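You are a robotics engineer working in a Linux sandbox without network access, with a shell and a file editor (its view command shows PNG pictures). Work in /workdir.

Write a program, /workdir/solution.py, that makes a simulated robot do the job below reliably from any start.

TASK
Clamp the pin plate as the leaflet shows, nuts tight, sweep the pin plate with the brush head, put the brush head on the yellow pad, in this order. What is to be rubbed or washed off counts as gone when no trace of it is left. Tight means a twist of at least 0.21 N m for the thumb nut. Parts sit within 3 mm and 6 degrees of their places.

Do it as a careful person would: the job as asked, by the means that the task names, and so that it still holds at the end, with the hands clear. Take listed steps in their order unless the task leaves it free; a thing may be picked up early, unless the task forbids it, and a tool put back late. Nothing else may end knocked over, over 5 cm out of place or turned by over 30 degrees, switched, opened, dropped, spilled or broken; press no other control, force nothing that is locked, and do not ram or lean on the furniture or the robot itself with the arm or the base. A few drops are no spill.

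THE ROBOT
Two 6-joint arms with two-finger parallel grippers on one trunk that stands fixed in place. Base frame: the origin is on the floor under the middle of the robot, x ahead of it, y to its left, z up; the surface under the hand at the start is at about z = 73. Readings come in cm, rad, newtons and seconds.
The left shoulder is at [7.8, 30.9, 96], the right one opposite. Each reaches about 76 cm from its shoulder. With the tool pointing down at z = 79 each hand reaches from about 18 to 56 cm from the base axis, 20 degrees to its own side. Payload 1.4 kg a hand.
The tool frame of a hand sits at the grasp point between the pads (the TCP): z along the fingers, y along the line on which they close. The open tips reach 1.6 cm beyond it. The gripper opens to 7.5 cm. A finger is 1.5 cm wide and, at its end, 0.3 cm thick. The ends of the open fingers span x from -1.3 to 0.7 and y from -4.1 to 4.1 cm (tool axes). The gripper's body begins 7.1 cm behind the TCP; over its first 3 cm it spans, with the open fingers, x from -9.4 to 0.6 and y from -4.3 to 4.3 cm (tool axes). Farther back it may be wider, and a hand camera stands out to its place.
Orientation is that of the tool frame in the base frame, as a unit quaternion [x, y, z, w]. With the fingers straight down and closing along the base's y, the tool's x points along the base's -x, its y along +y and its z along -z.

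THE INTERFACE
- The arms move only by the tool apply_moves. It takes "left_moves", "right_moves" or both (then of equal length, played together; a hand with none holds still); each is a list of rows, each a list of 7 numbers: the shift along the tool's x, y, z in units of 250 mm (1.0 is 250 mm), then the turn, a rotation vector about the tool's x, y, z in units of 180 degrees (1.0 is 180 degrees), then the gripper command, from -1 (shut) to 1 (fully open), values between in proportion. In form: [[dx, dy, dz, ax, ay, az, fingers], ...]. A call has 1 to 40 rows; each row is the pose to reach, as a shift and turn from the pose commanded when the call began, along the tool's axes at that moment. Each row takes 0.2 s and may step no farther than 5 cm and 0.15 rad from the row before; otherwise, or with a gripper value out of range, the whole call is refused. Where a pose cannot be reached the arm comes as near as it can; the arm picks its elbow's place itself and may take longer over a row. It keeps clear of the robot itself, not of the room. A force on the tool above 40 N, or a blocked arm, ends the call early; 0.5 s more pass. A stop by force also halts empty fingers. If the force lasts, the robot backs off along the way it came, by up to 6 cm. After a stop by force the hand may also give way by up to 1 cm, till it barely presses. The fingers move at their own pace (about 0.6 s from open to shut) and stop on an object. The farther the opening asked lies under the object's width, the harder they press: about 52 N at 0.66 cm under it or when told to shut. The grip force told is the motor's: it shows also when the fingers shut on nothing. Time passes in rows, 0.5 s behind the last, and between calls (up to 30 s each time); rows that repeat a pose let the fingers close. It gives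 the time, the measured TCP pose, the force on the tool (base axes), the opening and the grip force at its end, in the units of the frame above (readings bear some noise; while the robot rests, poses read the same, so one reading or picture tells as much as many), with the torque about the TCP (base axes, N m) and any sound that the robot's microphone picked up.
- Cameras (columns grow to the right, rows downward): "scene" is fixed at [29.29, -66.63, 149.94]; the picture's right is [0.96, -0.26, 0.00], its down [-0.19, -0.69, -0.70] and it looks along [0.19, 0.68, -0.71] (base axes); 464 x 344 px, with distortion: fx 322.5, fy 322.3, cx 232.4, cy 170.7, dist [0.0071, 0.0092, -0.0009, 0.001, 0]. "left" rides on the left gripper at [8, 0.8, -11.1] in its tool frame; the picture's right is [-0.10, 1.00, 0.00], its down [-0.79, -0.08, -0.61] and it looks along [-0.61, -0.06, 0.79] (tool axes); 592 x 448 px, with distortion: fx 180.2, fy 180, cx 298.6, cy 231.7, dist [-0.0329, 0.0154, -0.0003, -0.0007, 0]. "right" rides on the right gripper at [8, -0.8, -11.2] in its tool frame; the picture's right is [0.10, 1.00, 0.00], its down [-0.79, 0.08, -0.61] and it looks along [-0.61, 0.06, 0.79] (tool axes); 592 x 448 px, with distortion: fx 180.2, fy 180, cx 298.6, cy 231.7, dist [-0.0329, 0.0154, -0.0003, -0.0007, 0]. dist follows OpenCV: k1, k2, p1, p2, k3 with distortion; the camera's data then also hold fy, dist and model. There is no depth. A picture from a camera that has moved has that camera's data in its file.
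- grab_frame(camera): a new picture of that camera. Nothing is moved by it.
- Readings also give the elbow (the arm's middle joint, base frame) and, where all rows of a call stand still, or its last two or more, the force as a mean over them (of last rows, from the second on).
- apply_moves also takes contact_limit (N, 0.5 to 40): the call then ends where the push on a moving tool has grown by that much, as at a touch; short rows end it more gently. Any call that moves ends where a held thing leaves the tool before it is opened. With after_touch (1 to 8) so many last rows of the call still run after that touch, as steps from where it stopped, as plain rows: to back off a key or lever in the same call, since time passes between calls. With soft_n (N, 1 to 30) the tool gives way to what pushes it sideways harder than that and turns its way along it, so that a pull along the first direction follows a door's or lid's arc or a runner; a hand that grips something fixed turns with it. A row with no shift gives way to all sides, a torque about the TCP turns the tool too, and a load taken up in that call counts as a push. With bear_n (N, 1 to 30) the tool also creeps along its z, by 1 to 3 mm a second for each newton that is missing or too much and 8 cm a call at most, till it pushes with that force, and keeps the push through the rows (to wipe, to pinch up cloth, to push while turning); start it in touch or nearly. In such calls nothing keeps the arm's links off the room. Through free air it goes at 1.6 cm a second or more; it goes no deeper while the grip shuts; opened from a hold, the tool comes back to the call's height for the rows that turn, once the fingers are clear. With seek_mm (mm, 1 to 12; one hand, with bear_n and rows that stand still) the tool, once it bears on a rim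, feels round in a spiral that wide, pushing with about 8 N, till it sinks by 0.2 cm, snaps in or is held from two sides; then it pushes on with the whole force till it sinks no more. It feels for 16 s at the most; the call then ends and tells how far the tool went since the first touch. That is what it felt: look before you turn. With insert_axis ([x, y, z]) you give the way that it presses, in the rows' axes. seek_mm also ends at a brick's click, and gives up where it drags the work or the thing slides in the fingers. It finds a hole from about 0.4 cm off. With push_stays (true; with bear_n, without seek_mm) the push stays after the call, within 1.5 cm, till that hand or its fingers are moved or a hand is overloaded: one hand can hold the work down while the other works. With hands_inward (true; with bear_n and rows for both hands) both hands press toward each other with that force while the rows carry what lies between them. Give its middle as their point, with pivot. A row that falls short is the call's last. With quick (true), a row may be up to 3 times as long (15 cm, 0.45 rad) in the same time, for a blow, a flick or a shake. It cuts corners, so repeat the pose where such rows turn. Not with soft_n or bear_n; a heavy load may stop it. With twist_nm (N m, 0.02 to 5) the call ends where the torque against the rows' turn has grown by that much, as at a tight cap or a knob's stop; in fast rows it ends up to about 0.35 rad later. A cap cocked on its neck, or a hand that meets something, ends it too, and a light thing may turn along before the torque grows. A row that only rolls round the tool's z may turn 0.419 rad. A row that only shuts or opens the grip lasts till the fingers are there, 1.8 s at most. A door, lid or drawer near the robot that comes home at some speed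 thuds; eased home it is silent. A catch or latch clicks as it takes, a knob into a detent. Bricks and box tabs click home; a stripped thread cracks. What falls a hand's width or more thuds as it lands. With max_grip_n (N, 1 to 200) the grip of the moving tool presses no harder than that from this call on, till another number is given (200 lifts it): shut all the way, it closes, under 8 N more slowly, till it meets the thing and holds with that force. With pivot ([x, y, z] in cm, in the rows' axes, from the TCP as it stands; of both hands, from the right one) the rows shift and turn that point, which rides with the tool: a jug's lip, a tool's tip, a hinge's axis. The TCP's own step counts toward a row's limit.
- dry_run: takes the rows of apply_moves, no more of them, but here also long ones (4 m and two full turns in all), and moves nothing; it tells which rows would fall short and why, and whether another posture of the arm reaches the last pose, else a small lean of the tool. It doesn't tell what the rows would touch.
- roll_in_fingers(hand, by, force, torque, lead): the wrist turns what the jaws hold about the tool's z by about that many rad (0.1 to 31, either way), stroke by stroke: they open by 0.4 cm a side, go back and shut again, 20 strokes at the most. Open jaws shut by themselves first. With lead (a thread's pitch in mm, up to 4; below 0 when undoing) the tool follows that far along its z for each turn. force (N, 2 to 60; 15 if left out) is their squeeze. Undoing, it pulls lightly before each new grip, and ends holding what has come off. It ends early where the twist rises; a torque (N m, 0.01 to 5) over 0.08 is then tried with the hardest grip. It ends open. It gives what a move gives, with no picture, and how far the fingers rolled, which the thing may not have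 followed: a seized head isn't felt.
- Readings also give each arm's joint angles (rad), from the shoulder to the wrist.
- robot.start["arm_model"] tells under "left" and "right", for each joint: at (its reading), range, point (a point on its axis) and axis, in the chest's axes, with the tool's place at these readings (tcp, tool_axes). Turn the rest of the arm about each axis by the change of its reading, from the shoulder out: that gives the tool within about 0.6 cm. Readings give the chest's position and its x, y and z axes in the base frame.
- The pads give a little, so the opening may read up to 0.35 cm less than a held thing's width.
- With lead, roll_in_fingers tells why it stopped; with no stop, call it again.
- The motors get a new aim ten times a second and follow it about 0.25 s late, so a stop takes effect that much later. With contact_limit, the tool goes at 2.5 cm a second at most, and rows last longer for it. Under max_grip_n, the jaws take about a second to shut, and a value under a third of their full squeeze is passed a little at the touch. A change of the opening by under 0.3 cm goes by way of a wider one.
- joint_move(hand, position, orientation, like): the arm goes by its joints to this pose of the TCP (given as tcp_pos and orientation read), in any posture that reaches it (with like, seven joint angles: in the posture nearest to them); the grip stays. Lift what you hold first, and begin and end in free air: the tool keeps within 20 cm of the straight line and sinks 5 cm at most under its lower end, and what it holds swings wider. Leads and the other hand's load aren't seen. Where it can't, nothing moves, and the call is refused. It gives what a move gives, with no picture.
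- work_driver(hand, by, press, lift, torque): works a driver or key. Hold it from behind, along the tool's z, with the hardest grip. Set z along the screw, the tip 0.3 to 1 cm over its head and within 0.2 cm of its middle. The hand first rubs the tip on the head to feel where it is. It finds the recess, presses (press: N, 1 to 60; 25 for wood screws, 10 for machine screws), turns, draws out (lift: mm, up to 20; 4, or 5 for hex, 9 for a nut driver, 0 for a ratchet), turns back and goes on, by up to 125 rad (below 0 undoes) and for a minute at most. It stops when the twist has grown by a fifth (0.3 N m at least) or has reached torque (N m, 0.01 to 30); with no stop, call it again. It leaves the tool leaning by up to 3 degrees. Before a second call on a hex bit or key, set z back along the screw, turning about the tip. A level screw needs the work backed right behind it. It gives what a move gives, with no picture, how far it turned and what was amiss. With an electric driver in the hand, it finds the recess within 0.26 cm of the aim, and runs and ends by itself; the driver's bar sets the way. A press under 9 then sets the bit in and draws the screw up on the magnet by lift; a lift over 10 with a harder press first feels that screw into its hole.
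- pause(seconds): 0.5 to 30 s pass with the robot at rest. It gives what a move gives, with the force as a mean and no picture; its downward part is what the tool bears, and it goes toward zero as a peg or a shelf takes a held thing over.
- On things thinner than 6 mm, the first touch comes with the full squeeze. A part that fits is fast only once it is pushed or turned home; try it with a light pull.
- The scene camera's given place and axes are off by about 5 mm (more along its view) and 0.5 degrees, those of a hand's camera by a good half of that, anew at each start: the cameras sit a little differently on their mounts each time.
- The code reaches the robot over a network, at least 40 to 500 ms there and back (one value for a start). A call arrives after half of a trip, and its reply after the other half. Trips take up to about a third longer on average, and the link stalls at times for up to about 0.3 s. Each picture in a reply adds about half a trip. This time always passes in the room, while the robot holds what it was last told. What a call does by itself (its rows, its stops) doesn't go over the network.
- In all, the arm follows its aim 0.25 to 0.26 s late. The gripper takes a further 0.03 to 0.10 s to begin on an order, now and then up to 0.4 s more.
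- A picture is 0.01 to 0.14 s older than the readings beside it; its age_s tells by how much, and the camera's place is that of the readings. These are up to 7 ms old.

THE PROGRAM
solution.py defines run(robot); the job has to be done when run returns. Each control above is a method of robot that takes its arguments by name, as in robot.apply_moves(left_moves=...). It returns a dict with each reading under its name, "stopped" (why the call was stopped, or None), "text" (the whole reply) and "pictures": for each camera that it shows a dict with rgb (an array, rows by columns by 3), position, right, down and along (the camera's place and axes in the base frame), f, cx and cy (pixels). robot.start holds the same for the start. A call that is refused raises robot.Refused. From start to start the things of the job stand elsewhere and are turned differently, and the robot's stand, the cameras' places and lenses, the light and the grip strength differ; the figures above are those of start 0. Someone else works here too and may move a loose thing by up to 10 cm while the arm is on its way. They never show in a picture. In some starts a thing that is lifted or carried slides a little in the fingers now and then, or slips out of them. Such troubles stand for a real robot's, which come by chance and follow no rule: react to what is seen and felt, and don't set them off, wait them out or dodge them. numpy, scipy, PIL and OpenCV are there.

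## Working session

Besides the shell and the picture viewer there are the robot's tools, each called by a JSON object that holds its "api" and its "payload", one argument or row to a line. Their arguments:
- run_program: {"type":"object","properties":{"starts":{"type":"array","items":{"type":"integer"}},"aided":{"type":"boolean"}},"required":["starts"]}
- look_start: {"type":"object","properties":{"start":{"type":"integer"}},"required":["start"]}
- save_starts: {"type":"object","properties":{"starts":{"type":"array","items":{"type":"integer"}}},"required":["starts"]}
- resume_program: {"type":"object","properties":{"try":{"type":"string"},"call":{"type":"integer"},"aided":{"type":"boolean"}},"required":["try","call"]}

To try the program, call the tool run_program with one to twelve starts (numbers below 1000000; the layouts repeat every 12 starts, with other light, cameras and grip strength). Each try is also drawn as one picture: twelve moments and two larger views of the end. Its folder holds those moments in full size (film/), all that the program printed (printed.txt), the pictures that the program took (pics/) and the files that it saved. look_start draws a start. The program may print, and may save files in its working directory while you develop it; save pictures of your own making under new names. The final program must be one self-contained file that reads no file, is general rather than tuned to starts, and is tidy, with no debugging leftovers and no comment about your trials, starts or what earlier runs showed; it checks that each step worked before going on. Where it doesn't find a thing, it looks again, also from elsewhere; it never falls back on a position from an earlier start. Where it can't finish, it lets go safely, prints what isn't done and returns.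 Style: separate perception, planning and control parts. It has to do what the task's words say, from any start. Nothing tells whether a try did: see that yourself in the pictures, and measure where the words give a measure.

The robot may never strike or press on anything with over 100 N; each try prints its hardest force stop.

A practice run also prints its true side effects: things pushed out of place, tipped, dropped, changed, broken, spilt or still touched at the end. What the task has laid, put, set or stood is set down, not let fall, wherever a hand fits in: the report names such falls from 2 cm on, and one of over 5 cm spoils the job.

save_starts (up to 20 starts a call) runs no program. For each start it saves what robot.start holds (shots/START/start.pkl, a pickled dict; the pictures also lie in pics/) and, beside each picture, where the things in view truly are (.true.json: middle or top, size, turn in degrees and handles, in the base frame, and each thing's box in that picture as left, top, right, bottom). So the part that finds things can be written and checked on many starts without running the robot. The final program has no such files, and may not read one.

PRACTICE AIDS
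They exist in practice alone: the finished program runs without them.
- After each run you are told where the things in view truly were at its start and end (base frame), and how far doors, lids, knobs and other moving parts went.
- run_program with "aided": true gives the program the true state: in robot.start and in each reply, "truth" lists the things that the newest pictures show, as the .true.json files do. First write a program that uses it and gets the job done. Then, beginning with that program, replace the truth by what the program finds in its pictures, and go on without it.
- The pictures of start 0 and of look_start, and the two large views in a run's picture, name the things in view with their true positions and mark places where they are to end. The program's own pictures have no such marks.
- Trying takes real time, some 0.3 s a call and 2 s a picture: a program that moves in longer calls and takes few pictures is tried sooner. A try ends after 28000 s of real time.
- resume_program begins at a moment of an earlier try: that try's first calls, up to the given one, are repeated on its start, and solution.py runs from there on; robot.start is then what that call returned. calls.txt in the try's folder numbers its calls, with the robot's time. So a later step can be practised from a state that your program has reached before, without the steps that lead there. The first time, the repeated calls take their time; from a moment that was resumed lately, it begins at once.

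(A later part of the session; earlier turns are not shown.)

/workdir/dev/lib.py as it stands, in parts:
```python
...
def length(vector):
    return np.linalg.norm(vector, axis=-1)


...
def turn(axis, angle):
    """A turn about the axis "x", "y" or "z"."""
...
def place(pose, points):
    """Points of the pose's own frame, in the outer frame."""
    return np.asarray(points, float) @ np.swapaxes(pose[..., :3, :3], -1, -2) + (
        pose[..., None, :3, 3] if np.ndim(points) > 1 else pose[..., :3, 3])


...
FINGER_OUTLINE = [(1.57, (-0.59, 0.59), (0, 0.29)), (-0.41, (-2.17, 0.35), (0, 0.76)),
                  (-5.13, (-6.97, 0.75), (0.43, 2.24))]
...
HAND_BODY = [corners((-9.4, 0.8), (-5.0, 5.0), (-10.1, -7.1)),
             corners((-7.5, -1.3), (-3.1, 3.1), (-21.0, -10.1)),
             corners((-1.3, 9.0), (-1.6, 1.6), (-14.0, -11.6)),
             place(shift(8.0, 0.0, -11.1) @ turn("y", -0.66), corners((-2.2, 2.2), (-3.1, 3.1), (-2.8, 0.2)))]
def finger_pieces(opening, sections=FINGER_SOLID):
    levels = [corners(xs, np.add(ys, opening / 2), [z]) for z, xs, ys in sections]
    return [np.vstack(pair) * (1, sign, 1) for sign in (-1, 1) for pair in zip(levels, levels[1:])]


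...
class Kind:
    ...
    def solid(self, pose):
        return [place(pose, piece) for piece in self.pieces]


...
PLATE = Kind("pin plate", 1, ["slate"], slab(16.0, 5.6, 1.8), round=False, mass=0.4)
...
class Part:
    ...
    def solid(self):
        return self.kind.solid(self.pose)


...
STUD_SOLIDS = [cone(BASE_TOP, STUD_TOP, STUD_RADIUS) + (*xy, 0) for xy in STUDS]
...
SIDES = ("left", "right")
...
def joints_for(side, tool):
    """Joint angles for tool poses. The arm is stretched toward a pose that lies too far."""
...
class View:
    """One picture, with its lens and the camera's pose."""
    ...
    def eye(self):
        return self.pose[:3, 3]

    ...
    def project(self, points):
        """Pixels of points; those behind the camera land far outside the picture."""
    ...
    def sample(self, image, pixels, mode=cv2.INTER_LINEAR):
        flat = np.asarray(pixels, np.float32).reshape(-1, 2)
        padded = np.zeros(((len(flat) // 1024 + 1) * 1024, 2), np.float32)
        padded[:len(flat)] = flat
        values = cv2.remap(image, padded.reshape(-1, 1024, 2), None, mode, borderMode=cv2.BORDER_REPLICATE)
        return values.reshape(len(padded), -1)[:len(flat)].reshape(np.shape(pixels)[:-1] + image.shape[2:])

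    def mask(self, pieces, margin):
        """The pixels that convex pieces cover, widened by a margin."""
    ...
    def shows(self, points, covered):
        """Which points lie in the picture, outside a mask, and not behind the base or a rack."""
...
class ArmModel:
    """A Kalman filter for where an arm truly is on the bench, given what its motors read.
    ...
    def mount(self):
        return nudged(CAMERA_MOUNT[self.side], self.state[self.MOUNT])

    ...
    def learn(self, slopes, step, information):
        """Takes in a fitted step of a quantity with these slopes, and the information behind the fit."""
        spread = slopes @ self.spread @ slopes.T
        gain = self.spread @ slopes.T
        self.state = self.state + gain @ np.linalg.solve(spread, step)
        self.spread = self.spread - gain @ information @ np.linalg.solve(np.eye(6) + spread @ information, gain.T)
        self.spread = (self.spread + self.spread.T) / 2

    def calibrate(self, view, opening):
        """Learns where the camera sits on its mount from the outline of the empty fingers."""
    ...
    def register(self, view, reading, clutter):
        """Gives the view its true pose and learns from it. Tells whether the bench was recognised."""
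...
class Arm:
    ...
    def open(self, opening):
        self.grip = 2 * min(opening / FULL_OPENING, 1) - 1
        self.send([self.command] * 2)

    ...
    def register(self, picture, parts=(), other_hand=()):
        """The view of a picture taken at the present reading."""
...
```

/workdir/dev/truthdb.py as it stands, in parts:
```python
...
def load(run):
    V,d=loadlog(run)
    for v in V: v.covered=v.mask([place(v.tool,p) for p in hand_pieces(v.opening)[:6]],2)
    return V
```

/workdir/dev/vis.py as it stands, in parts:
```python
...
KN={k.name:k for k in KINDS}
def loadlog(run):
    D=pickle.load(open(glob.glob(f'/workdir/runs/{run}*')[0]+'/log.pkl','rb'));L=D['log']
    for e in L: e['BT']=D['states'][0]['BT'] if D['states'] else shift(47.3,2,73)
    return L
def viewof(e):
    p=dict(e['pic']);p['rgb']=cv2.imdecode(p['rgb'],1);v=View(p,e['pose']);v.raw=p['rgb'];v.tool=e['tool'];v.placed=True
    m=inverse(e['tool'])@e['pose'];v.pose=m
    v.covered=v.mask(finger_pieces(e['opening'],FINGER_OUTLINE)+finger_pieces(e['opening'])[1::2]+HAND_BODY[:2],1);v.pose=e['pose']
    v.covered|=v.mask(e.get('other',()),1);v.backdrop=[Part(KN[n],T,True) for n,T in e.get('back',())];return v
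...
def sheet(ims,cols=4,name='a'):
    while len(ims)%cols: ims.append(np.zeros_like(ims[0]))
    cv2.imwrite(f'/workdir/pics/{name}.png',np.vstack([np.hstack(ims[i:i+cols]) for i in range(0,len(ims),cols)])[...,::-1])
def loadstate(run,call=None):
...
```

```bash
cd /workdir/dev; ls /workdir/runs/*/log.pkl; cat > t.py <<'E'
from vis import *
import sys,lib
rows=[]
for run in sys.argv[1:]:
  L=loadlog(run)
  ms={h:ArmModel(h,L[0]['BT']) for h in SIDES}
  for i,e in enumerate(L):
    j=joints_for(e['side'],e['reading']);m=ms[e['side']]
    p=dict(e['pic']);p['rgb']=cv2.imdecode(p['rgb'],1);v=View(p)
    if m.calibrations<5 and not e['held']: m.calibrate(v,e['opening'])
    m.load=KN[e['held']].mass if e['held'] else 0
    v.pose=m.mount();v.covered=v.mask(finger_pieces(e['opening'],FINGER_OUTLINE)+finger_pieces(e['opening'])[1::2]+HAND_BODY[:2],1)
    out={};learn=m.learn
    def spy(slopes,step,info):
        S=slopes@m.spread@slopes.T+np.linalg.inv(info+1e-6*np.eye(6));out['d']=np.sqrt(step@np.linalg.solve(S,step));out['s']=step;learn(slopes,step,info)
    m.learn=spy
    m.register(v,e['reading'],STUD_SOLIDS+[q for n,T in e.get('back',()) for q in KN[n].solid(T)]+list(e.get('other',())));del m.learn
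    rows.append((j[2],v.share,out.get('d',99)))
    if out.get('d',99)>6 or v.share<.55 or j[2]<.62: print(run,i,e['side'],e['held'],'share %.2f maha %.1f'%(v.share,out.get('d',99)),j,out.get('s',np.zeros(6))*[10,10,10,57,57,57])
R=np.array(rows);print(len(R),np.percentile(R[:,2],[50,90,99]),np.percentile(R[:,1],[1,10,50]))
E
time OMP_NUM_THREADS=1 python t.py $(ls -d /workdir/runs/01[678]*/log.pkl | cut -d/ -f4)
```

```text
/workdir/runs/003_start0/log.pkl
/workdir/runs/006_start10/log.pkl
/workdir/runs/007_start10/log.pkl
/workdir/runs/007_start4/log.pkl
/workdir/runs/009_start4/log.pkl
/workdir/runs/010_start17/log.pkl
/workdir/runs/010_start22/log.pkl
/workdir/runs/010_start4/log.pkl
/workdir/runs/011_start24/log.pkl
/workdir/runs/011_start25/log.pkl
/workdir/runs/011_start26/log.pkl
/workdir/runs/011_start27/log.pkl
/workdir/runs/011_start28/log.pkl
/workdir/runs/011_start29/log.pkl
/workdir/runs/011_start30/log.pkl
/workdir/runs/011_start31/log.pkl
/workdir/runs/011_start32/log.pkl
/workdir/runs/011_start33/log.pkl
/workdir/runs/011_start34/log.pkl
/workdir/runs/011_start35/log.pkl
/workdir/runs/012_start9/log.pkl
/workdir/runs/014_start4/log.pkl
/workdir/runs/014_start9/log.pkl
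/workdir/runs/017_start4/log.pkl
/workdir/runs/017_start9/log.pkl
/workdir/runs/018_start16/log.pkl
/workdir/runs/018_start21/log.pkl
/workdir/runs/018_start4/log.pkl
/workdir/runs/018_start9/log.pkl
/workdir/runs/019_start21/log.pkl
/workdir/runs/020_start21/log.pkl
/workdir/runs/021_start21/log.pkl
/workdir/runs/022_start21/log.pkl
/workdir/runs/023_start21/log.pkl
/workdir/runs/024_start21/log.pkl
/workdir/runs/025_start21/log.pkl
017_start4 16 left None share 0.52 maha 2.4 [ 0.3   1.    1.09  0.93 -0.   -0.05] [ 0.37 -0.82 -1.55 -0.04  0.16  0.02]
017_start4 17 left None share 0.49 maha 3.3 [ 0.29  1.    1.18  0.82 -0.01 -0.06] [ 0.77  0.27  0.34  0.05 -0.15  0.06]
017_start4 18 left rest button share 0.40 maha 2.6 [ 0.3   1.    1.17  0.82 -0.01 -0.06] [-0.14 -0.33 -0.1  -0.08  0.11 -0.03]
017_start4 20 left rest button share 0.67 maha 1.8 [-0.49  1.24  0.53  1.33  0.01  0.07] [-0.79  0.14  0.07 -0.05  0.15  0.04]
017_start4 21 left rest button share 0.64 maha 5.4 [-0.49  1.31  0.39  1.41  0.01  0.07] [-1.08  0.8  -0.02  0.14  0.18 -0.04]
017_start4 22 left rest button share 0.62 maha 2.7 [-0.49  1.33  0.37  1.45 -0.01  0.07] [ 0.03 -0.31 -0.12 -0.11 -0.06 -0.05]
017_start4 23 left rest button share 0.02 maha 99.0 [-0.49  1.3   0.42  1.42 -0.01  0.07] [0. 0. 0. 0. 0. 0.]
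017_start9 16 left None share 0.51 maha 2.0 [ 0.21  1.1   0.88  1.02 -0.01 -0.06] [-0.54 -0.76 -0.4  -0.26  0.29  0.09]
017_start9 17 left None share 0.54 maha 2.0 [ 0.21  1.13  0.91  0.96 -0.02 -0.06] [ 0.05 -0.26 -0.38 -0.08 -0.    0.01]
017_start9 18 left rest button share 0.47 maha 1.8 [ 0.21  1.13  0.91  0.96 -0.02 -0.06] [ 0.11 -0.29 -0.2  -0.05 -0.   -0.02]
017_start9 22 left None share 0.55 maha 2.1 [-0.29  1.19  0.9   0.41  0.18  0.29] [ 0.13 -0.11 -0.42 -0.   -0.09 -0.02]
017_start9 28 left locating pin share 0.48 maha 3.3 [ 0.21  1.04  1.1   0.94 -0.01 -0.08] [ 0.43 -0.08 -0.24  0.05 -0.13  0.04]
017_start9 32 left None share 0.54 maha 2.5 [-0.23  1.21  0.75  0.89 -0.02 -0.03] [ 0.01 -0.19  0.24 -0.1  -0.04 -0.09]
017_start9 34 left locating pin share 0.74 maha 7.1 [-0.68  1.26  0.49  1.11 -0.03 -0.13] [-3.23  0.58 -0.84  0.59  0.67  0.03]
017_start9 35 left None share 0.69 maha 9.1 [-0.68  1.19  0.59  1.05 -0.04 -0.13] [ 1.11 -0.5   1.15 -0.27 -0.55 -0.02]
017_start9 41 left None share 0.50 maha 1.8 [ 0.07  1.09  0.89  0.76 -0.03 -0.03] [-0.68  0.04  0.47 -0.04  0.19  0.04]
017_start9 42 left None share 0.40 maha 2.3 [ 0.07  1.14  0.92  0.68 -0.03 -0.03] [-0.13 -0.47 -0.25 -0.06  0.05 -0.07]
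017_start9 43 left stop pin share 0.38 maha 99.0 [ 0.07  1.14  0.92  0.68 -0.03 -0.03] [0. 0. 0. 0. 0. 0.]
017_start9 45 left stop pin share 0.66 maha 6.4 [-0.62  1.06  0.88  0.81 -0.03 -0.06] [ 0.34  0.44 -0.63  0.04 -0.    0.24]
017_start9 48 left stop pin share 0.66 maha 7.1 [-0.62  1.06  0.89  0.8  -0.04 -0.06] [ 0.52 -0.47  1.04 -0.18 -0.22 -0.02]
017_start9 49 left None share 0.65 maha 6.0 [-0.62  1.07  0.83  0.86 -0.03 -0.06] [-0.13  0.69 -0.74  0.27  0.07  0.12]
017_start9 50 right None share 0.56 maha 2.5 [ 0.42  1.23  0.6   0.8  -0.13 -0.27] [-1.51  0.7  -0.82  0.07  0.14  0.11]
017_start9 51 right None share 0.43 maha 3.1 [ 0.42  1.22  0.74  0.67 -0.13 -0.27] [ 0.33  0.19 -0.82  0.06 -0.01  0.04]
017_start9 52 right heel post share 0.41 maha 3.2 [ 0.42  1.22  0.75  0.66 -0.13 -0.27] [ 0.5  -0.4   0.13 -0.01 -0.13  0.05]
017_start9 65 right None share 0.52 maha 2.0 [0.39 1.21 0.8  0.77 0.07 0.14] [ 0.    0.23  0.23  0.01 -0.05  0.11]
017_start9 66 right buffer sleeve share 0.53 maha 1.4 [0.39 1.21 0.8  0.77 0.07 0.14] [ 0.02  0.13  0.04 -0.03 -0.02  0.04]
017_start9 80 right None share 0.49 maha 1.8 [ 0.08  1.14  0.82  1.16 -0.31 -1.49] [ 0.25 -0.84 -0.21  0.1  -0.13 -0.08]
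017_start9 81 right None share 0.52 maha 1.4 [ 0.08  1.15  0.93  1.04 -0.32 -1.49] [-0.39  0.14 -0.32  0.    0.1  -0.04]
017_start9 82 right pin plate share 0.46 maha 2.3 [ 0.08  1.15  0.92  1.04 -0.32 -1.49] [ 0.7   0.17  0.97  0.03 -0.21  0.  ]
017_start9 83 right pin plate share 0.51 maha 1.6 [ 0.65  1.03  0.93  0.98 -0.26 -0.91] [ 0.18 -0.12 -0.09 -0.03  0.03  0.23]
017_start9 84 right None share 0.54 maha 2.9 [ 0.64  1.07  0.81  1.04 -0.27 -0.9 ] [ 0.21 -0.44 -0.27 -0.1  -0.06 -0.08]
017_start9 93 right strap clamp share 0.52 maha 2.8 [0.15 0.7  1.85 0.6  0.03 1.72] [ 0.46 -0.34  0.05 -0.05 -0.03 -0.12]
017_start9 101 right None share 0.49 maha 1.4 [0.19 0.53 2.01 0.52 0.03 0.  ] [ 0.26  0.25  0.52 -0.01 -0.05 -0.03]
017_start9 102 right None share 0.45 maha 2.2 [0.19 0.58 2.02 0.45 0.03 0.  ] [ 0.1   0.13 -0.19 -0.   -0.    0.06]
017_start9 103 right thick washer share 0.44 maha 1.8 [0.19 0.59 2.02 0.45 0.03 0.  ] [-0.11 -0.14  0.01 -0.03  0.05  0.08]
017_start9 105 right None share 0.54 maha 3.4 [ 0.5   0.96  0.96  1.11  0.02 -0.04] [ 0.02 -0.18 -0.65 -0.12  0.05 -0.01]
017_start9 113 right None share 0.53 maha 2.8 [0.36 0.22 1.94 0.36 0.02 0.01] [-0.36 -0.23  0.55  0.02 -0.02 -0.29]
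017_start9 124 right None share 0.54 maha 2.6 [0.34 0.62 1.95 0.48 0.03 0.08] [-0.3   0.05 -0.15 -0.01  0.1   0.07]
017_start9 125 right thick washer share 0.51 maha 3.1 [0.34 0.62 1.95 0.48 0.03 0.08] [ 0.29  0.23 -0.08 -0.01 -0.08 -0.13]
017_start9 128 right None share 0.52 maha 2.0 [0.55 0.74 1.29 1.06 0.1  0.92] [ 0.42 -0.13 -0.5  -0.04  0.08 -0.25]
017_start9 130 right None share 0.55 maha 2.3 [ 0.44  0.74  1.28  1.06 -0.06 -0.92] [ 0.05  0.83  0.41 -0.1  -0.06  0.23]
017_start9 135 right None share 0.54 maha 2.8 [0.35 0.23 1.94 0.36 0.02 0.01] [-0.46 -0.08  0.46  0.07 -0.   -0.29]
017_start9 146 right None share 0.53 maha 1.8 [0.43 0.25 2.03 0.79 0.11 0.95] [ 0.67 -0.2  -0.45 -0.02 -0.12 -0.06]
017_start9 163 right None share 0.39 maha 99.0 [0.17 0.8  1.59 0.97 0.03 0.13] [0. 0. 0. 0. 0. 0.]
017_start9 164 right None share 0.55 maha 1.4 [0.08 0.21 1.84 1.01 0.04 0.08] [ 0.05  0.33 -0.16  0.17  0.02  0.08]
017_start9 168 right None share 0.55 maha 3.1 [0.35 0.24 1.92 0.37 0.02 0.01] [-0.24 -0.07  0.71 -0.03 -0.1  -0.32]
017_start9 178 right None share 0.47 maha 1.6 [ 0.15  0.64  1.82  0.74 -0.01  0.15] [ 0.46  0.11  0.37 -0.1  -0.13 -0.13]
017_start9 179 right None share 0.41 maha 0.9 [ 0.15  0.64  1.94  0.54 -0.01  0.16] [ 0.01  0.01  0.14  0.01  0.03 -0.06]
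017_start9 180 right None share 0.54 maha 1.8 [0.27 0.21 2.09 0.79 0.1  0.95] [ 0.65  0.04 -0.54 -0.03 -0.16 -0.04]
017_start9 202 right None share 0.55 maha 2.2 [0.35 0.24 1.93 0.36 0.02 0.01] [-0.1  -0.4   0.35  0.01 -0.05 -0.18]
017_start9 212 right None share 0.53 maha 1.2 [0.15 0.67 1.79 0.76 0.02 0.21] [ 0.39 -0.13  0.31 -0.01 -0.09 -0.04]
017_start9 213 right None share 0.45 maha 1.0 [0.19 0.65 1.91 0.57 0.08 0.22] [-0.08  0.22  0.02  0.03  0.07 -0.06]
017_start9 214 right None share 0.54 maha 1.9 [0.27 0.2  2.09 0.79 0.1  0.95] [ 0.66 -0.2  -0.59 -0.11 -0.16 -0.06]
017_start9 231 right None share 0.46 maha 1.8 [ 0.13  0.81  1.59  0.98 -0.04  0.14] [ 0.7   0.06 -0.1  -0.04 -0.19 -0.14]
017_start9 246 right None share 0.53 maha 1.7 [ 0.14  0.65  1.8   0.76 -0.01  0.15] [ 0.24 -0.13  0.34  0.01 -0.06 -0.17]
017_start9 262 right None share 0.55 maha 1.2 [0.07 0.2  1.84 1.02 0.03 0.07] [-0.11  0.29 -0.05  0.06  0.06  0.1 ]
017_start9 276 right None share 0.45 maha 1.5 [ 0.15  0.77  1.64  0.93 -0.01  0.13] [ 0.54  0.32 -0.33  0.02 -0.18 -0.09]
017_start9 281 right None share 0.55 maha 2.4 [0.35 0.23 1.93 0.37 0.02 0.  ] [-0.05 -0.05  0.67  0.04 -0.11 -0.19]
017_start9 291 right None share 0.47 maha 1.8 [0.15 0.62 1.86 0.69 0.   0.15] [ 0.11  0.    0.38 -0.08  0.02 -0.22]
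017_start9 292 right None share 0.41 maha 1.2 [0.17 0.61 1.99 0.48 0.03 0.16] [-0.2  -0.03 -0.05  0.08  0.06  0.06]
017_start9 293 right None share 0.53 maha 1.8 [0.27 0.2  2.09 0.79 0.1  0.95] [ 0.66  0.09 -0.55 -0.05 -0.13 -0.08]
017_start9 310 right None share 0.50 maha 1.5 [ 0.06  0.78  1.67  0.93 -0.11  0.36] [ 0.48  0.13 -0.32 -0.   -0.09  0.02]
017_start9 325 right None share 0.46 maha 1.2 [0.16 0.6  1.89 0.66 0.02 0.16] [-0.04  0.27  0.36  0.    0.05  0.08]
017_start9 326 right None share 0.54 maha 1.4 [0.08 0.2  1.84 1.01 0.04 0.07] [ 0.16  0.27 -0.34  0.01  0.02  0.04]
017_start9 340 right None share 0.46 maha 1.3 [0.17 0.71 1.74 0.83 0.03 0.15] [ 0.27  0.18 -0.29  0.03 -0.12  0.11]
017_start9 345 right None share 0.55 maha 2.3 [0.35 0.23 1.93 0.37 0.02 0.01] [-0.01 -0.11  0.66 -0.04 -0.12 -0.18]
017_start9 355 right None share 0.47 maha 0.8 [0.18 0.58 1.92 0.62 0.05 0.16] [-0.16  0.24  0.18  0.04  0.06  0.  ]
018_start16 16 left None share 0.51 maha 1.0 [0.29 1.   1.09 0.93 0.02 0.11] [-0.25 -0.29  0.1   0.07  0.17  0.03]
018_start16 17 left None share 0.47 maha 1.7 [0.29 1.04 1.11 0.88 0.02 0.11] [-0.2  -0.23 -0.12 -0.05  0.03 -0.04]
018_start16 35 left None share 0.51 maha 1.3 [-0.21  1.24  0.77  0.58 -0.08 -0.12] [ 0.23  0.3  -0.02 -0.03 -0.01  0.03]
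018_start16 44 left None share 0.72 maha 3.0 [-0.52  1.18  0.6   1.16  0.01  0.04] [-0.02  0.19  0.52 -0.03 -0.01  0.12]
018_start16 58 right None share 0.49 maha 0.9 [ 0.06  0.92  1.31  0.18  0.01 -0.02] [-0.    0.06  0.06  0.07 -0.01 -0.14]
018_start16 62 right None share 0.49 maha 1.1 [ 0.06  0.92  1.31  0.19  0.01 -0.02] [ 0.13  0.66  0.07  0.13 -0.03  0.06]
018_start16 66 right None share 0.47 maha 1.8 [ 0.06  0.92  1.32  0.18  0.01 -0.02] [ 0.13  1.02  0.02  0.16 -0.03  0.18]
018_start16 70 right None share 0.48 maha 1.7 [ 0.05  0.91  1.33  0.17  0.   -0.02] [ 0.23  0.92  0.11  0.14 -0.06  0.17]
018_start16 74 right None share 0.49 maha 1.7 [ 0.06  0.92  1.33  0.17  0.01 -0.02] [ 0.21  0.94  0.05  0.12 -0.04  0.17]
018_start16 78 right None share 0.47 maha 1.2 [ 0.06  0.92  1.33  0.17  0.01 -0.02] [ 0.07  0.65  0.03  0.1  -0.02  0.13]
018_start16 82 right None share 0.48 maha 1.7 [ 0.06  0.92  1.32  0.17  0.   -0.02] [ 0.17  0.83  0.05  0.1  -0.04  0.21]
018_start16 86 right None share 0.48 maha 1.2 [ 0.06  0.91  1.33  0.17  0.01 -0.02] [ 0.05  0.68 -0.    0.1  -0.01  0.13]
018_start16 90 right None share 0.49 maha 1.3 [ 0.06  0.92  1.32  0.18  0.   -0.02] [ 0.08  0.81  0.02  0.13 -0.02  0.1 ]
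018_start16 94 right None share 0.49 maha 0.9 [ 0.06  0.92  1.32  0.17  0.01 -0.02] [ 0.05  0.52  0.05  0.09 -0.02  0.07]
018_start16 98 right None share 0.48 maha 1.4 [ 0.06  0.92  1.32  0.18  0.01 -0.02] [ 0.02  0.8  -0.02  0.11 -0.    0.14]
018_start16 102 right None share 0.48 maha 1.4 [ 0.06  0.91  1.33  0.16  0.   -0.01] [ 0.15  0.72  0.06  0.08 -0.04  0.17]
018_start16 106 right None share 0.48 maha 1.5 [ 0.06  0.92  1.32  0.18  0.01 -0.02] [ 0.15  0.67  0.05  0.05 -0.04  0.2 ]
018_start16 110 right None share 0.48 maha 0.6 [ 0.06  0.92  1.32  0.18  0.01 -0.02] [ 0.02  0.36  0.02  0.07 -0.01  0.03]
018_start16 114 right None share 0.46 maha 1.2 [ 0.06  0.91  1.33  0.16  0.01 -0.02] [ 0.12  0.47  0.03  0.01 -0.03  0.17]
018_start21 16 left None share 0.48 maha 1.9 [ 0.21  1.1   0.9   1.01 -0.01  0.04] [-0.74 -0.42 -0.14 -0.21  0.3  -0.08]
018_start21 17 left None share 0.46 maha 2.0 [ 0.21  1.13  0.92  0.95 -0.    0.04] [ 0.29 -0.22 -0.28 -0.06 -0.05  0.01]
018_start21 20 left None share 0.71 maha 6.6 [-0.5   1.02  0.99  0.99 -0.02  0.06] [ 0.12  0.93 -0.76  0.18  0.02  0.08]
018_start21 22 left None share 0.48 maha 4.9 [-0.31  1.26  0.65  0.66  0.11  0.22] [-2.5   0.41  0.95  0.12  0.63  0.21]
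018_start21 23 left None share 0.42 maha 1.8 [-0.31  1.29  0.69  0.58  0.11  0.22] [ 0.3  -0.17  0.16 -0.05 -0.14 -0.01]
018_start21 26 left rest button share 0.81 maha 7.6 [-0.72  0.77  1.47  0.32  0.04  0.09] [ 1.09 -0.69  0.66 -0.31 -0.24 -0.01]
018_start21 31 left None share 0.50 maha 2.9 [ 0.19  1.04  1.09  0.95 -0.    0.11] [ 0.1  -0.5  -0.25 -0.06  0.01 -0.08]
018_start21 37 left None share 0.54 maha 3.6 [-0.23  1.16  0.85  0.81 -0.01 -0.02] [ 0.63  0.23  0.23 -0.08 -0.21  0.06]
018_start21 43 left None share 0.55 maha 2.5 [ 0.34  0.7   1.73  0.48 -0.02 -0.  ] [-0.36 -0.54 -0.22 -0.12  0.03 -0.03]
018_start21 48 left None share 0.40 maha 1.9 [ 0.07  1.08  0.9   0.75 -0.02 -0.01] [-0.37  0.11  0.89 -0.01  0.07  0.05]
018_start21 49 left None share 0.25 maha 99.0 [ 0.07  1.12  0.95  0.66 -0.02 -0.01] [0. 0. 0. 0. 0. 0.]
018_start21 74 right buffer sleeve share 0.84 maha 1.9 [ 0.78  1.15  0.55  0.94 -0.11 -0.22] [-0.85  0.2  -0.11 -0.17 -0.02 -0.06]
018_start21 76 right None share 0.78 maha 1.2 [ 0.79  1.34  0.38  1.14 -0.11 -0.22] [ 0.08  0.34 -0.1   0.06 -0.02  0.1 ]
018_start4 16 left None share 0.53 maha 1.9 [ 0.3   1.01  1.07  0.95  0.   -0.06] [ 0.36 -0.25 -1.22  0.05  0.09  0.12]
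018_start4 17 left None share 0.48 maha 1.4 [ 0.3   1.04  1.1   0.89  0.   -0.06] [ 0.38 -0.17 -0.03  0.01 -0.02  0.01]
018_start4 29 left None share 0.52 maha 2.9 [-0.32  1.16  0.89  0.63  0.08  0.19] [-0.18 -0.29  0.4   0.02  0.   -0.12]
018_start4 38 left None share 0.72 maha 6.1 [-0.69  0.88  1.23  0.5  -0.06 -0.11] [ 0.27  0.66 -0.92  0.13  0.03  0.17]
018_start4 58 right None share 0.49 maha 0.8 [0.07 0.92 1.32 0.18 0.05 0.03] [-0.04  0.05  0.46  0.02 -0.   -0.11]
018_start4 62 right None share 0.49 maha 0.6 [0.06 0.92 1.31 0.18 0.04 0.02] [ 0.04  0.42  0.1   0.09 -0.01  0.03]
018_start4 66 right None share 0.48 maha 0.4 [0.07 0.92 1.33 0.17 0.05 0.03] [ 0.1   0.02  0.31 -0.01 -0.03 -0.01]
018_start4 70 right None share 0.46 maha 0.9 [0.06 0.92 1.33 0.17 0.04 0.02] [ 0.19  0.45 -0.01  0.11 -0.05  0.04]
018_start4 74 right None share 0.49 maha 0.7 [0.06 0.92 1.32 0.17 0.04 0.02] [ 0.07  0.21  0.33  0.06 -0.03 -0.07]
018_start4 78 right None share 0.52 maha 0.4 [0.06 0.91 1.33 0.16 0.04 0.02] [ 0.03  0.26  0.29  0.01 -0.01  0.03]
018_start4 82 right None share 0.49 maha 1.0 [0.06 0.92 1.32 0.18 0.04 0.02] [ 0.07  0.54  0.05  0.15 -0.03 -0.05]
018_start4 86 right None share 0.49 maha 0.5 [0.06 0.92 1.33 0.17 0.04 0.02] [-0.01  0.    0.33  0.01 -0.   -0.06]
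018_start4 90 right None share 0.48 maha 0.9 [0.06 0.92 1.32 0.17 0.04 0.02] [ 0.2   0.17  0.04 -0.01 -0.05  0.13]
018_start4 94 right None share 0.50 maha 0.7 [0.06 0.92 1.33 0.16 0.04 0.02] [ 0.03  0.37  0.11  0.03 -0.    0.1 ]
018_start4 98 right None share 0.54 maha 0.9 [0.06 0.92 1.33 0.17 0.04 0.02] [ 0.1   0.48  0.17  0.03 -0.02  0.12]
018_start4 102 right None share 0.47 maha 0.7 [0.06 0.91 1.33 0.17 0.04 0.02] [ 0.04  0.19 -0.    0.01 -0.02  0.11]
018_start4 106 right None share 0.51 maha 1.2 [0.06 0.91 1.33 0.16 0.04 0.02] [-0.12  0.71  0.18  0.12  0.03  0.08]
018_start4 110 right None share 0.53 maha 1.2 [0.06 0.93 1.31 0.18 0.04 0.02] [ 0.    0.71  0.15  0.13 -0.01  0.09]
018_start4 114 right None share 0.48 maha 0.5 [0.06 0.92 1.32 0.17 0.04 0.02] [-0.08  0.32  0.24  0.06  0.02  0.01]
018_start9 16 left None share 0.53 maha 1.5 [ 0.21  1.08  0.91  1.   -0.01  0.02] [-0.44 -0.39  0.26 -0.13  0.2  -0.1 ]
018_start9 17 left None share 0.47 maha 2.9 [ 0.21  1.12  0.93  0.94 -0.01  0.02] [ 0.02 -0.5  -0.34 -0.12 -0.02 -0.01]
018_start9 29 left None share 0.48 maha 2.1 [ 0.21  1.04  1.1   0.95 -0.01 -0.08] [-0.05 -0.36  0.04 -0.11  0.03  0.01]
018_start9 36 left locating pin share 0.76 maha 3.4 [-0.69  1.2   0.61  1.04 -0.04 -0.13] [-1.15 -0.62  1.23 -0.04  0.03  0.09]
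018_start9 46 left None share 0.47 maha 2.4 [ 0.08  1.08  0.9   0.75 -0.01  0.02] [-0.61  0.51  0.89  0.02  0.14  0.09]
018_start9 47 left None share 0.40 maha 0.8 [ 0.07  1.12  0.95  0.65 -0.01  0.02] [ 0.03 -0.14 -0.13 -0.03 -0.01 -0.01]
018_start9 53 right None share 0.46 maha 2.6 [ 0.42  1.24  0.7   0.7  -0.12 -0.26] [ 0.1   0.23  0.29  0.12 -0.11  0.04]
018_start9 65 right None share 0.75 maha 1.9 [ 0.19  1.48  0.32  0.91 -0.04 -0.15] [ 0.68  0.53 -0.29  0.06 -0.17  0.02]
877 [1.51 2.93 6.46] [0.41 0.53 0.73]
real	0m53.243s
user	0m52.544s
sys	0m0.650s
```

```bash
cd /workdir/dev; for r in 019 020 021 022 023 024; do echo == $r $(grep -c . /workdir/runs/${r}_start21/notes.txt) $(grep -c " step " /workdir/runs/${r}_start21/notes.txt); done; f=$(grep -l "   step" /workdir/runs/02*_start21/notes.txt | tail -1); echo $f; grep -E "height|turned|   step|sits|lowered|stroke" $f | sed -e 's/(array//' -e "s/\['.*//" -e 's/stop the torque[^F]*/STOP /' | cut -c1-150 | head -70
```

```text
== 019 83 0
== 020 63 0
== 021 34 0
== 022 103 14
== 023 40 0
== 024 40 0
/workdir/runs/022_start21/notes.txt
 356 p3   lowered left 0.16 True [-0.4, -0.8, 0.0] mm [-1.1  0.5  1.6] deg [-0.1  0.3 -0.4]
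 360 p5   sits thumb nut rating 0.33 agreement 0.21 mm [ 0.2 -0.  -0. ] deg [-0.   0.2  0. ] at [  0.  -10.2   9.2] tilt 0 | err mm [ 0.   0.  -7.5] t
 360 p5   stroke right 32
 363 p6   height 0.8 0.4 ([  0. , -10.2,  10. ]), 0)
 366 p6   turned stop  F [0.5, 0.4, 2.3] M [-0.03, -0.17, 0.07] open 2.77 J6 1.915 tool [ -0.02 -10.2   11.09] lean  0 hd  -87 pit   0 jaw  -0 []
 369 p7   height 0.65 0.31 ([  0. , -10.2,  10. ]), 0)
 372 p7   turned stop  F [2.4, 1.4, 2.8] M [-0.02, 0.05, 0.04] open 2.84 J6 1.915 tool [ -0.03 -10.23  11.  ] lean  1 hd  -87 pit   0 jaw  -0 []
 375 p8   height 0.55 0.37 ([  0. , -10.2,   9.9]), 0)
 378 p8   turned stop  F [-1.8, -1.6, -0.5] M [0.04, -0.09, 0.05] open 2.82 J6 1.913 tool [ -0.05 -10.14  10.84] lean  0 hd  -87 pit   0 jaw  -0 []
 381 p9   height 0.5 0.28 ([  0. , -10.2,   9.8]), 0)
 384 p9   turned stop  F [1.8, 0.0, 4.9] M [-0.11, -0.01, 0.04] open 2.77 J6 1.911 tool [  0.   -10.17  10.87] lean  0 hd  -87 pit  -0 jaw  -0 []
 387 p10  height 0.4 0.34 ([  0. , -10.2,   9.7]), 0)
 390 p10  turned stop  F [1.4, 1.0, 1.6] M [-0.07, -0.03, 0.08] open 2.84 J6 1.908 tool [ -0.03 -10.16  10.73] lean  0 hd  -86 pit  -0 jaw  -0 []
 393 p11  height 0.35 0.37 ([  0. , -10.2,   9.6]), 0)
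 396 p11  turned stop  F [-3.0, -1.0, 1.0] M [0.03, -0.14, 0.05] open 2.82 J6 1.911 tool [ -0.02 -10.15  10.82] lean  0 hd  -86 pit  -0 jaw  -0 []
 399 p12  height 0.25 0.47 ([  0. , -10.2,   9.6]), 0)
 402 p12  turned stop  F [0.1, 0.4, 0.9] M [-0.02, -0.16, 0.0] open 2.77 J6 1.909 tool [ -0.02 -10.14  10.6 ] lean  0 hd  -86 pit  -0 jaw  -0 []
 405 p13  height 0.2 0.36 ([  0. , -10.2,   9.5]), 0)
 408 p13  turned stop  F [2.3, 1.4, 2.9] M [-0.05, 0.06, 0.0] open 2.86 J6 1.911 tool [  0.02 -10.19  10.56] lean  0 hd  -87 pit  -0 jaw  -0 []
 411 p14  height 0.1 0.42 ([  0. , -10.2,   9.4]), 0)
 414 p14  turned stop  F [0.5, 0.1, 4.9] M [-0.03, -0.1, 0.03] open 2.77 J6 1.913 tool [ -0.05 -10.14  10.48] lean  0 hd  -87 pit  -0 jaw  -0 []
 417 p15  height -0.15 0.21 ([  0. , -10.2,   9.3]), 0)
 420 p15  turned stop stopped in row 22 (right hand): the torque grew by the amoun F [-2.2, -1.7, 0.0] M [0.0, 0.0, -0.09] open 2.77 J6 0.408 tool [ -
 423 p16  height -0.2 0.22 ([  0. , -10.2,   9.3]), 0)
 426 p16     step 1 -1.927 [0.17, -0.26, 0.17] [-3.5, -2.4, 0.1] []
 427 p16     step 2 -1.887 [0.18, -0.32, 0.18] [-3.0, -2.0, 2.1] []
 428 p16     step 3 -1.847 [0.2, -0.3, 0.15] [-1.8, -2.2, 1.6] []
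 429 p16     step 4 -1.812 [-0.07, 0.36, 0.19] [1.4, 0.0, 2.6] []
 430 p16     step 5 -1.763 [0.32, -0.32, 0.25] [-3.9, -2.2, 2.0] []
 431 p16     step 6 -1.731 [0.12, -0.24, 0.28] [-1.5, -0.1, 1.9] []
 432 p16     step 7 -1.693 [0.26, -0.42, 0.33] [-5.3, -2.7, 0.1] []
 433 p16     step 8 -1.649 [0.14, -0.14, 0.3] [-2.5, -2.3, 1.4] []
 434 p16     step 9 -1.613 [0.33, -0.32, 0.33] [-3.9, -2.4, 2.0] []
 435 p16     step 10 -1.58 [-0.15, 0.23, 0.3] [-1.0, -0.6, 1.3] []
 436 p16     step 11 -1.527 [-0.09, 0.31, 0.16] [2.1, 1.8, 6.1] []
 437 p16     step 12 -1.499 [-0.07, 0.0, 0.32] [-1.1, -0.7, 1.9] []
 438 p16     step 13 -1.459 [0.29, -0.12, 0.37] [-3.4, -2.7, 2.8] []
 439 p16     step 14 -1.428 [0.0, 0.3, 0.41] [2.2, 1.3, 4.3] []
 442 p17  height -0.2 0.23 ([  0. , -10.2,   9.3]), 0)
```

```bash
cd /workdir/dev; cat > t.py <<'E'
from vis import *
ims=[]
g=np.stack(np.meshgrid(np.arange(-8,8,.05),np.arange(3,-3,-.05)),-1);g=np.dstack([g,np.full(g.shape[:2],.9)])
for s in range(24,36):
    L=loadlog(f'011_start{s}');sc,ms,st=loadstate(f'011_start{s}');P=[p for p in sc.parts if p.kind is PLATE][0].pose
    V=[viewof(e) for e in L];V=[v for v in V if v.shows(place(P,PLATE.rim),v.covered).mean()>.7]
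    V.sort(key=lambda v:length(v.eye-P[:3,3])**2/(v.eye[2]-P[2,3]))
    for v in V[:1]:
        im=v.sample(v.raw,v.project(place(P,g)));im=np.clip(im*1.6,0,255).astype(np.uint8);cv2.putText(im,f'{s}',(3,14),0,.45,(255,255,0),1);ims.append(im)
sheet(ims,3)
E
OMP_NUM_THREADS=1 python t.py
```

```text
Traceback (most recent call last):
  File "/workdir/dev/t.py", line 5, in <module>
    L=loadlog(f'011_start{s}');sc,ms,st=loadstate(f'011_start{s}');P=[p for p in sc.parts if p.kind is PLATE][0].pose
  File "/workdir/dev/vis.py", line 7, in loadlog
    for e in L: e['BT']=D['states'][0]['BT'] if D['states'] else shift(47.3,2,73)
                                                ~^^^^^^^^^^
KeyError: 'states'
```

View /workdir/pics/a.png

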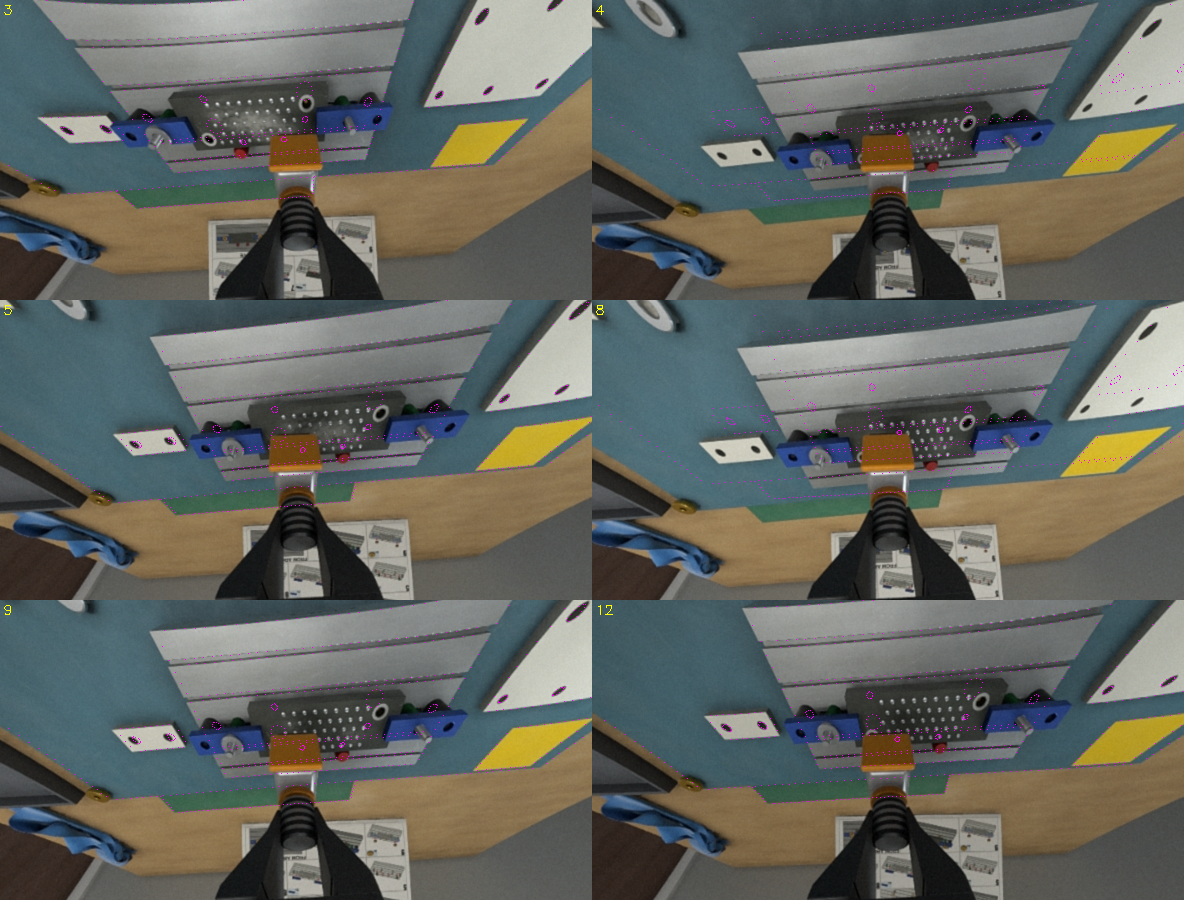

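```bash
cd /workdir/dev; cat tdet.py tplan.py sm.py
```

```text
from truthdb import *
PO=pickle.load(open('po.pkl','rb'))
def detect(V):
    F=find_furnishings(V);room=FLOOR.covered_with(F);allowed=(room.widened(.6).heights==FLOOR.widened(.6).heights)&TABLE.covers(Relief.PLACES)&(Relief.PLACES[...,0]<30)&(Relief.PLACES[...,1]<60)&(Relief.PLACES[...,1]>F[1][-1,1])
    S=Search(V,FLOOR,room);parts=[]
    for k in KINDS: parts+=S.find(k,k.count,allowed)
    return F,parts,S
if __name__=='__main__':
  for L in map(int,sys.argv[1:]):
    V=load(f'011_start{24+L}');t=time.time();F,parts,S=detect(V);print('L',L,len(parts),f'{time.time()-t:.1f}s',F[0][0],F[1][-1],'min rating',np.round(min(p.rating for p in parts),2))
    pickle.dump((F,[(p.kind.name,p.pose) for p in parts]),open(f'det{L}.pkl','wb'))
    print('    brush',parts[0].pose[:3,3],parts[0].pose[:3,2]) if L in(1,2,5,7) else 0
    for p in parts:
        c=[(length(T[:3,3]-p.pose[:3,3]),T,tl) for n,T,tl in PO[L] if n==p.kind.name];tilt=np.degrees(np.arccos(p.pose[2,2].clip(-1,1)))
        d,T,tl=min(c,key=lambda e:e[0]) if c else (99,None,0)
        dt=abs(tilt-tl);dt=min(dt,abs(180-tilt-tl)) if p.kind.reversible else dt
        if (d>.15 and p.kind not in(NUT,BRUSH)) or (d<5 and d>.15) or (dt>3 and (d<5 or p.kind is not BRUSH)) or p.rating<.85: print('   ',p.kind.name,p.pose[:3,3],f'tilt {tilt:.0f} rating {p.rating:.2f}',f'err {d:.2f} true tilt {tl}' if d<5 else 'no truth')
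    for n,T,tl in PO[L]:
        if not any(p.kind.name==n and length(T[:3,3]-p.pose[:3,3])<1 for p in parts): print('    MISSED',n,T[:3,3],tl)
from truthdb import *
class Sc:
    def __init__(s,L):
        s.furnishings,P=pickle.load(open(f'det{L}.pkl','rb'));s.parts=[Part(KN[n],T) for n,T in P]
        if L==5:
            s.parts=[p for p in s.parts if length(p.pose[:2,3]-(-9,50))>4]+[Part(BRUSH,shift(-8.35,48,1.7)@turn('z',np.arctan2(.9,-.43)+np.pi/2)@turn('x',np.pi/2))]
        for p in s.parts:
            if p.kind in(PLATE,STRAP) and p.pose[2,2]<0: p.pose=p.pose@turn('x',np.pi)
    def relief(s,*without): return FLOOR.covered_with(STUD_SOLIDS+s.furnishings+[q for p in s.parts if p not in without for q in p.solid])
    def loose(s): return [p for p in s.parts if not p.fitted]
def desc(T):
    z=T[:3,2];return f'lean{np.degrees(np.arccos(-z[2])):3.0f} hd{np.degrees(np.arctan2(-T[0,1],T[1,1])):5.0f} pit{np.degrees(np.arcsin(-T[2,0])):4.0f} jaw{np.degrees(np.arcsin(T[2,1])):4.0f}'
if __name__=='__main__':
  for L in map(int,sys.argv[1:]):
    sc=Sc(L);M=[ArmModel(h,BT(L)) for h in SIDES];print('== L',L);PL=Planner(sc,M)
    for m in M: m.anchor=np.array([0,.8,1.2,1,0,0])
    steps=leaflet_steps()+[[Goal(BRUSH,shift(0,0,PLATE_TOP+4.5)@turn('z',a),0) for a in(np.pi/2,)]]
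    for goals in steps:
        for _ in range(9):
            G=[g for g in goals if g.part is None];P=[p for p in sc.parts if p.kind is goals[0].kind and not p.fitted]
            if not G or not P: break
            t=time.time();m=PL.next_action(P,G)
            if m is None: print('   NO PLAN',P[0].kind.name,[(p.pose[:3,3],p.pose[:3,2]) for p in P],f'{time.time()-t:.1f}s');[setattr(p,'fitted',True) or setattr(p,'pose',g.pose) for p,g in zip(P,G)];break
            if isinstance(m,Shove): print('SHOVE',SIDES[m.arm],round(m.cost,1),m.part.pose[:3,3],m.end[:3,3],m.end[:3,0],desc(m.tools[0]),m.tools[0,:3,3],m.tools[-1,:3,3],f'{time.time()-t:.1f}s');m.part.pose=m.end;continue
            if m.cost>7 or not m.goal or m.part.pose[2,2]<.9 or len(sys.argv)==2: print(f'{m.part.kind.name:14s}{SIDES[m.arm]:6s}{m.cost:5.1f}',m.part.pose[:3,3].round(1),desc(m.start@m.grip),f'w{m.width:.1f} ->',m.end[:3,3].round(1),desc(m.end@m.grip),'' if m.goal else 'STOP',f'{time.time()-t:.1f}s',flush=True)
            m.part.pose=m.target.pose
            if m.goal: m.goal.part=m.part;m.part.fitted=True;m.part.pose=m.goal.pose
"""compact summary of notes.txt: one line per action"""
import sys,glob,re
for pat in sys.argv[1:]:
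  for d in sorted(glob.glob(f'/workdir/runs/{pat}*')):
    print('#',d.split('/')[-1]);cur='';last=None
    def flush():
        global last
        key=re.sub(r'^\s*\d+ p\d+ ','',cur)
        if cur and key!=last: print(cur)
        last=key
    for l in open(d+'/notes.txt'):
        l=re.sub(r' +',' ',l.strip());m=re.match(r'(\d+) (p-?\d+) (.*)',l)
        if not m: continue
        c,p,t=m.groups()
        if t.startswith('=='):
            flush();g=re.match(r'== t=\d+ real=\d+ \w+ (\w+) (\w)\w+ [\d.]+ (\[.*?\]) lean ?(\d+).*-> (\[.*?\]) lean ?(\d+).*?(STOP)?$',t)
            cur=f'{c} {p} '+(f"{g[1]} {g[2]} ({','.join(str(round(float(x))) for x in g[3][1:-1].split()[:2])}) {g[4]}>{g[6]}{' STOP' if g[7] else ''}" if g else re.sub(r'== t=\d+ real=\d+ ','',t)[:90])
        elif t.startswith('in hand'):
            g=re.match(r'in hand (\d) .*mm (\[.*?\]) deg (\[.*?\]) at .* tilt (\d+)(?: \| err mm \[(.*?)\] true tilt (\d+))?',t)
            n=lambda s:sum(float(x)**2 for x in s.strip('[]').split())**.5
            cur+=f" |{'1v ' if g[1]=='1' else ''}d{n(g[2]):.0f}/{n(g[3]):.0f}"+(f" e{n(' '.join(g[5].split()[:2])):.1f} t{g[4]}/{g[6]}" if g[5] else '')
        elif t.startswith(('lowered','rocked')): cur+=f" {t[0].upper()}{t.split()[2]}"
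        elif t.startswith('sits'): g=re.search(r'rating (\S+) agreement (\S+)',t);cur+=f' ok{g[1]},{g[2]}'
        elif t.startswith(('SETBACK','stopped','sound','!')): cur+=' !'+t.replace('SETBACK ','')[:70]
        elif t.startswith('low share'): cur+=f' ls{t.split()[2]}' if float(t.split()[2])<.42 else ''
    flush()
```

```bash
cd /workdir/dev; cat truthdb.py; cat > t.py <<'E'
from truthdb import *
from vis import sheet
ims=[]
g=np.stack(np.meshgrid(np.arange(-8,8,.05),np.arange(3,-3,-.05)),-1);g=np.dstack([g,np.full(g.shape[:2],.9)])
for s in range(24,36):
    V=load(f'011_start{s}');F,P=pickle.load(open(f'det{s-24}.pkl','rb'));P=[T for n,T in P if n=='pin plate'][0]
    if P[2,2]<0: P=P@turn('x',np.pi)
    V=[v for v in V if v.shows(place(P,PLATE.rim),v.covered).mean()>.7]
    V.sort(key=lambda v:length(v.eye-P[:3,3])**2/(v.eye[2]-P[2,3]))
    for v in V[:1]:
        im=v.sample(v.image,v.project(place(P,g)));im=np.clip(im*1.6,0,255).astype(np.uint8);cv2.putText(im,f'{s}',(3,14),0,.45,(255,255,0),1);ims.append(im)
sheet(ims,3)
E
OMP_NUM_THREADS=1 python t.py
```

```text
from vis import *
import json
SH={3:-5,6:-5,7:-5,8:-10}
def BT(s): return shift(47.3,2+SH.get(s%12,0),73)
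KN={k.name:k for k in KINDS}
def truth_pose(t,s):
    c=place(inverse(BT(s)),t['centre'])
    return c
if __name__=='__main__':
    DB={}
    for L in range(12):
        items=[]
        def add(t):
            if t['name'] not in KN: return
            c=truth_pose(t,L)
            if not any(n==t['name'] and length(c-cc)<.5 for n,cc,*_ in items): items.append((t['name'],c,t['yaw'],t['tilt'],t['size'],t.get('foot_top_z')))
        for f in glob.glob(f'../shots/{L}/pics/*.true.json')+glob.glob(f'../shots/{L+12}/pics/*.true.json'):
            for t in json.load(open(f))['things']: add(t)
        V,d=loadlog(f'011_start{24+L}')
        for v in V:
            for t in v.truth or []: add(t)
        DB[L]=items;print(L,len(items),[(n,c[:2].round(1).tolist(),y,tl,sz) for n,c,y,tl,sz,_ in items if tl>1], min(v.share for v in V).round(2))
    pickle.dump(DB,open('db.pkl','wb'))
def guess_pose(n,c,yaw,tilt,V):
    """pose of a truth item; for lying ones search the heading by colour uniformity"""
    k=KN[n]
    if tilt<60: return shift(*c)@turn('z',D(yaw))
    if tilt>120: return shift(*c)@turn('x',np.pi)
    best=(-1e9,None)
    for a in np.radians(np.arange(0,360,3)):
        T=shift(*c)@turn('z',a)@turn('y',np.pi/2);s=0
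        for v in V:
            if not v.shows(place(T,k.vertices),v.covered).all(): continue
            p,nn=silhouette(v,[place(T,q) for q in k.pieces],1);px=v.project(p)
            a1=np.log(v.sample(v.image,px+nn)+10);a2=np.log(v.sample(v.image,px-nn)+10);s+=length(a1-a2).sum()
        best=max(best,(s,T),key=lambda e:e[0])
    return best[1]
def load(run):
    V,d=loadlog(run)
    for v in V: v.covered=v.mask([place(v.tool,p) for p in hand_pieces(v.opening)[:6]],2)
    return VTraceback (most recent call last):
  File "/workdir/dev/t.py", line 6, in <module>
    V=load(f'011_start{s}');F,P=pickle.load(open(f'det{s-24}.pkl','rb'));P=[T for n,T in P if n=='pin plate'][0]
  File "/workdir/dev/truthdb.py", line 39, in load
    V,d=loadlog(run)
        ~~~~~~~^^^^^
  File "/workdir/dev/vis.py", line 7, in loadlog
    for e in L: e['BT']=D['states'][0]['BT'] if D['states'] else shift(47.3,2,73)
                                                ~^^^^^^^^^^
KeyError: 'states'
```

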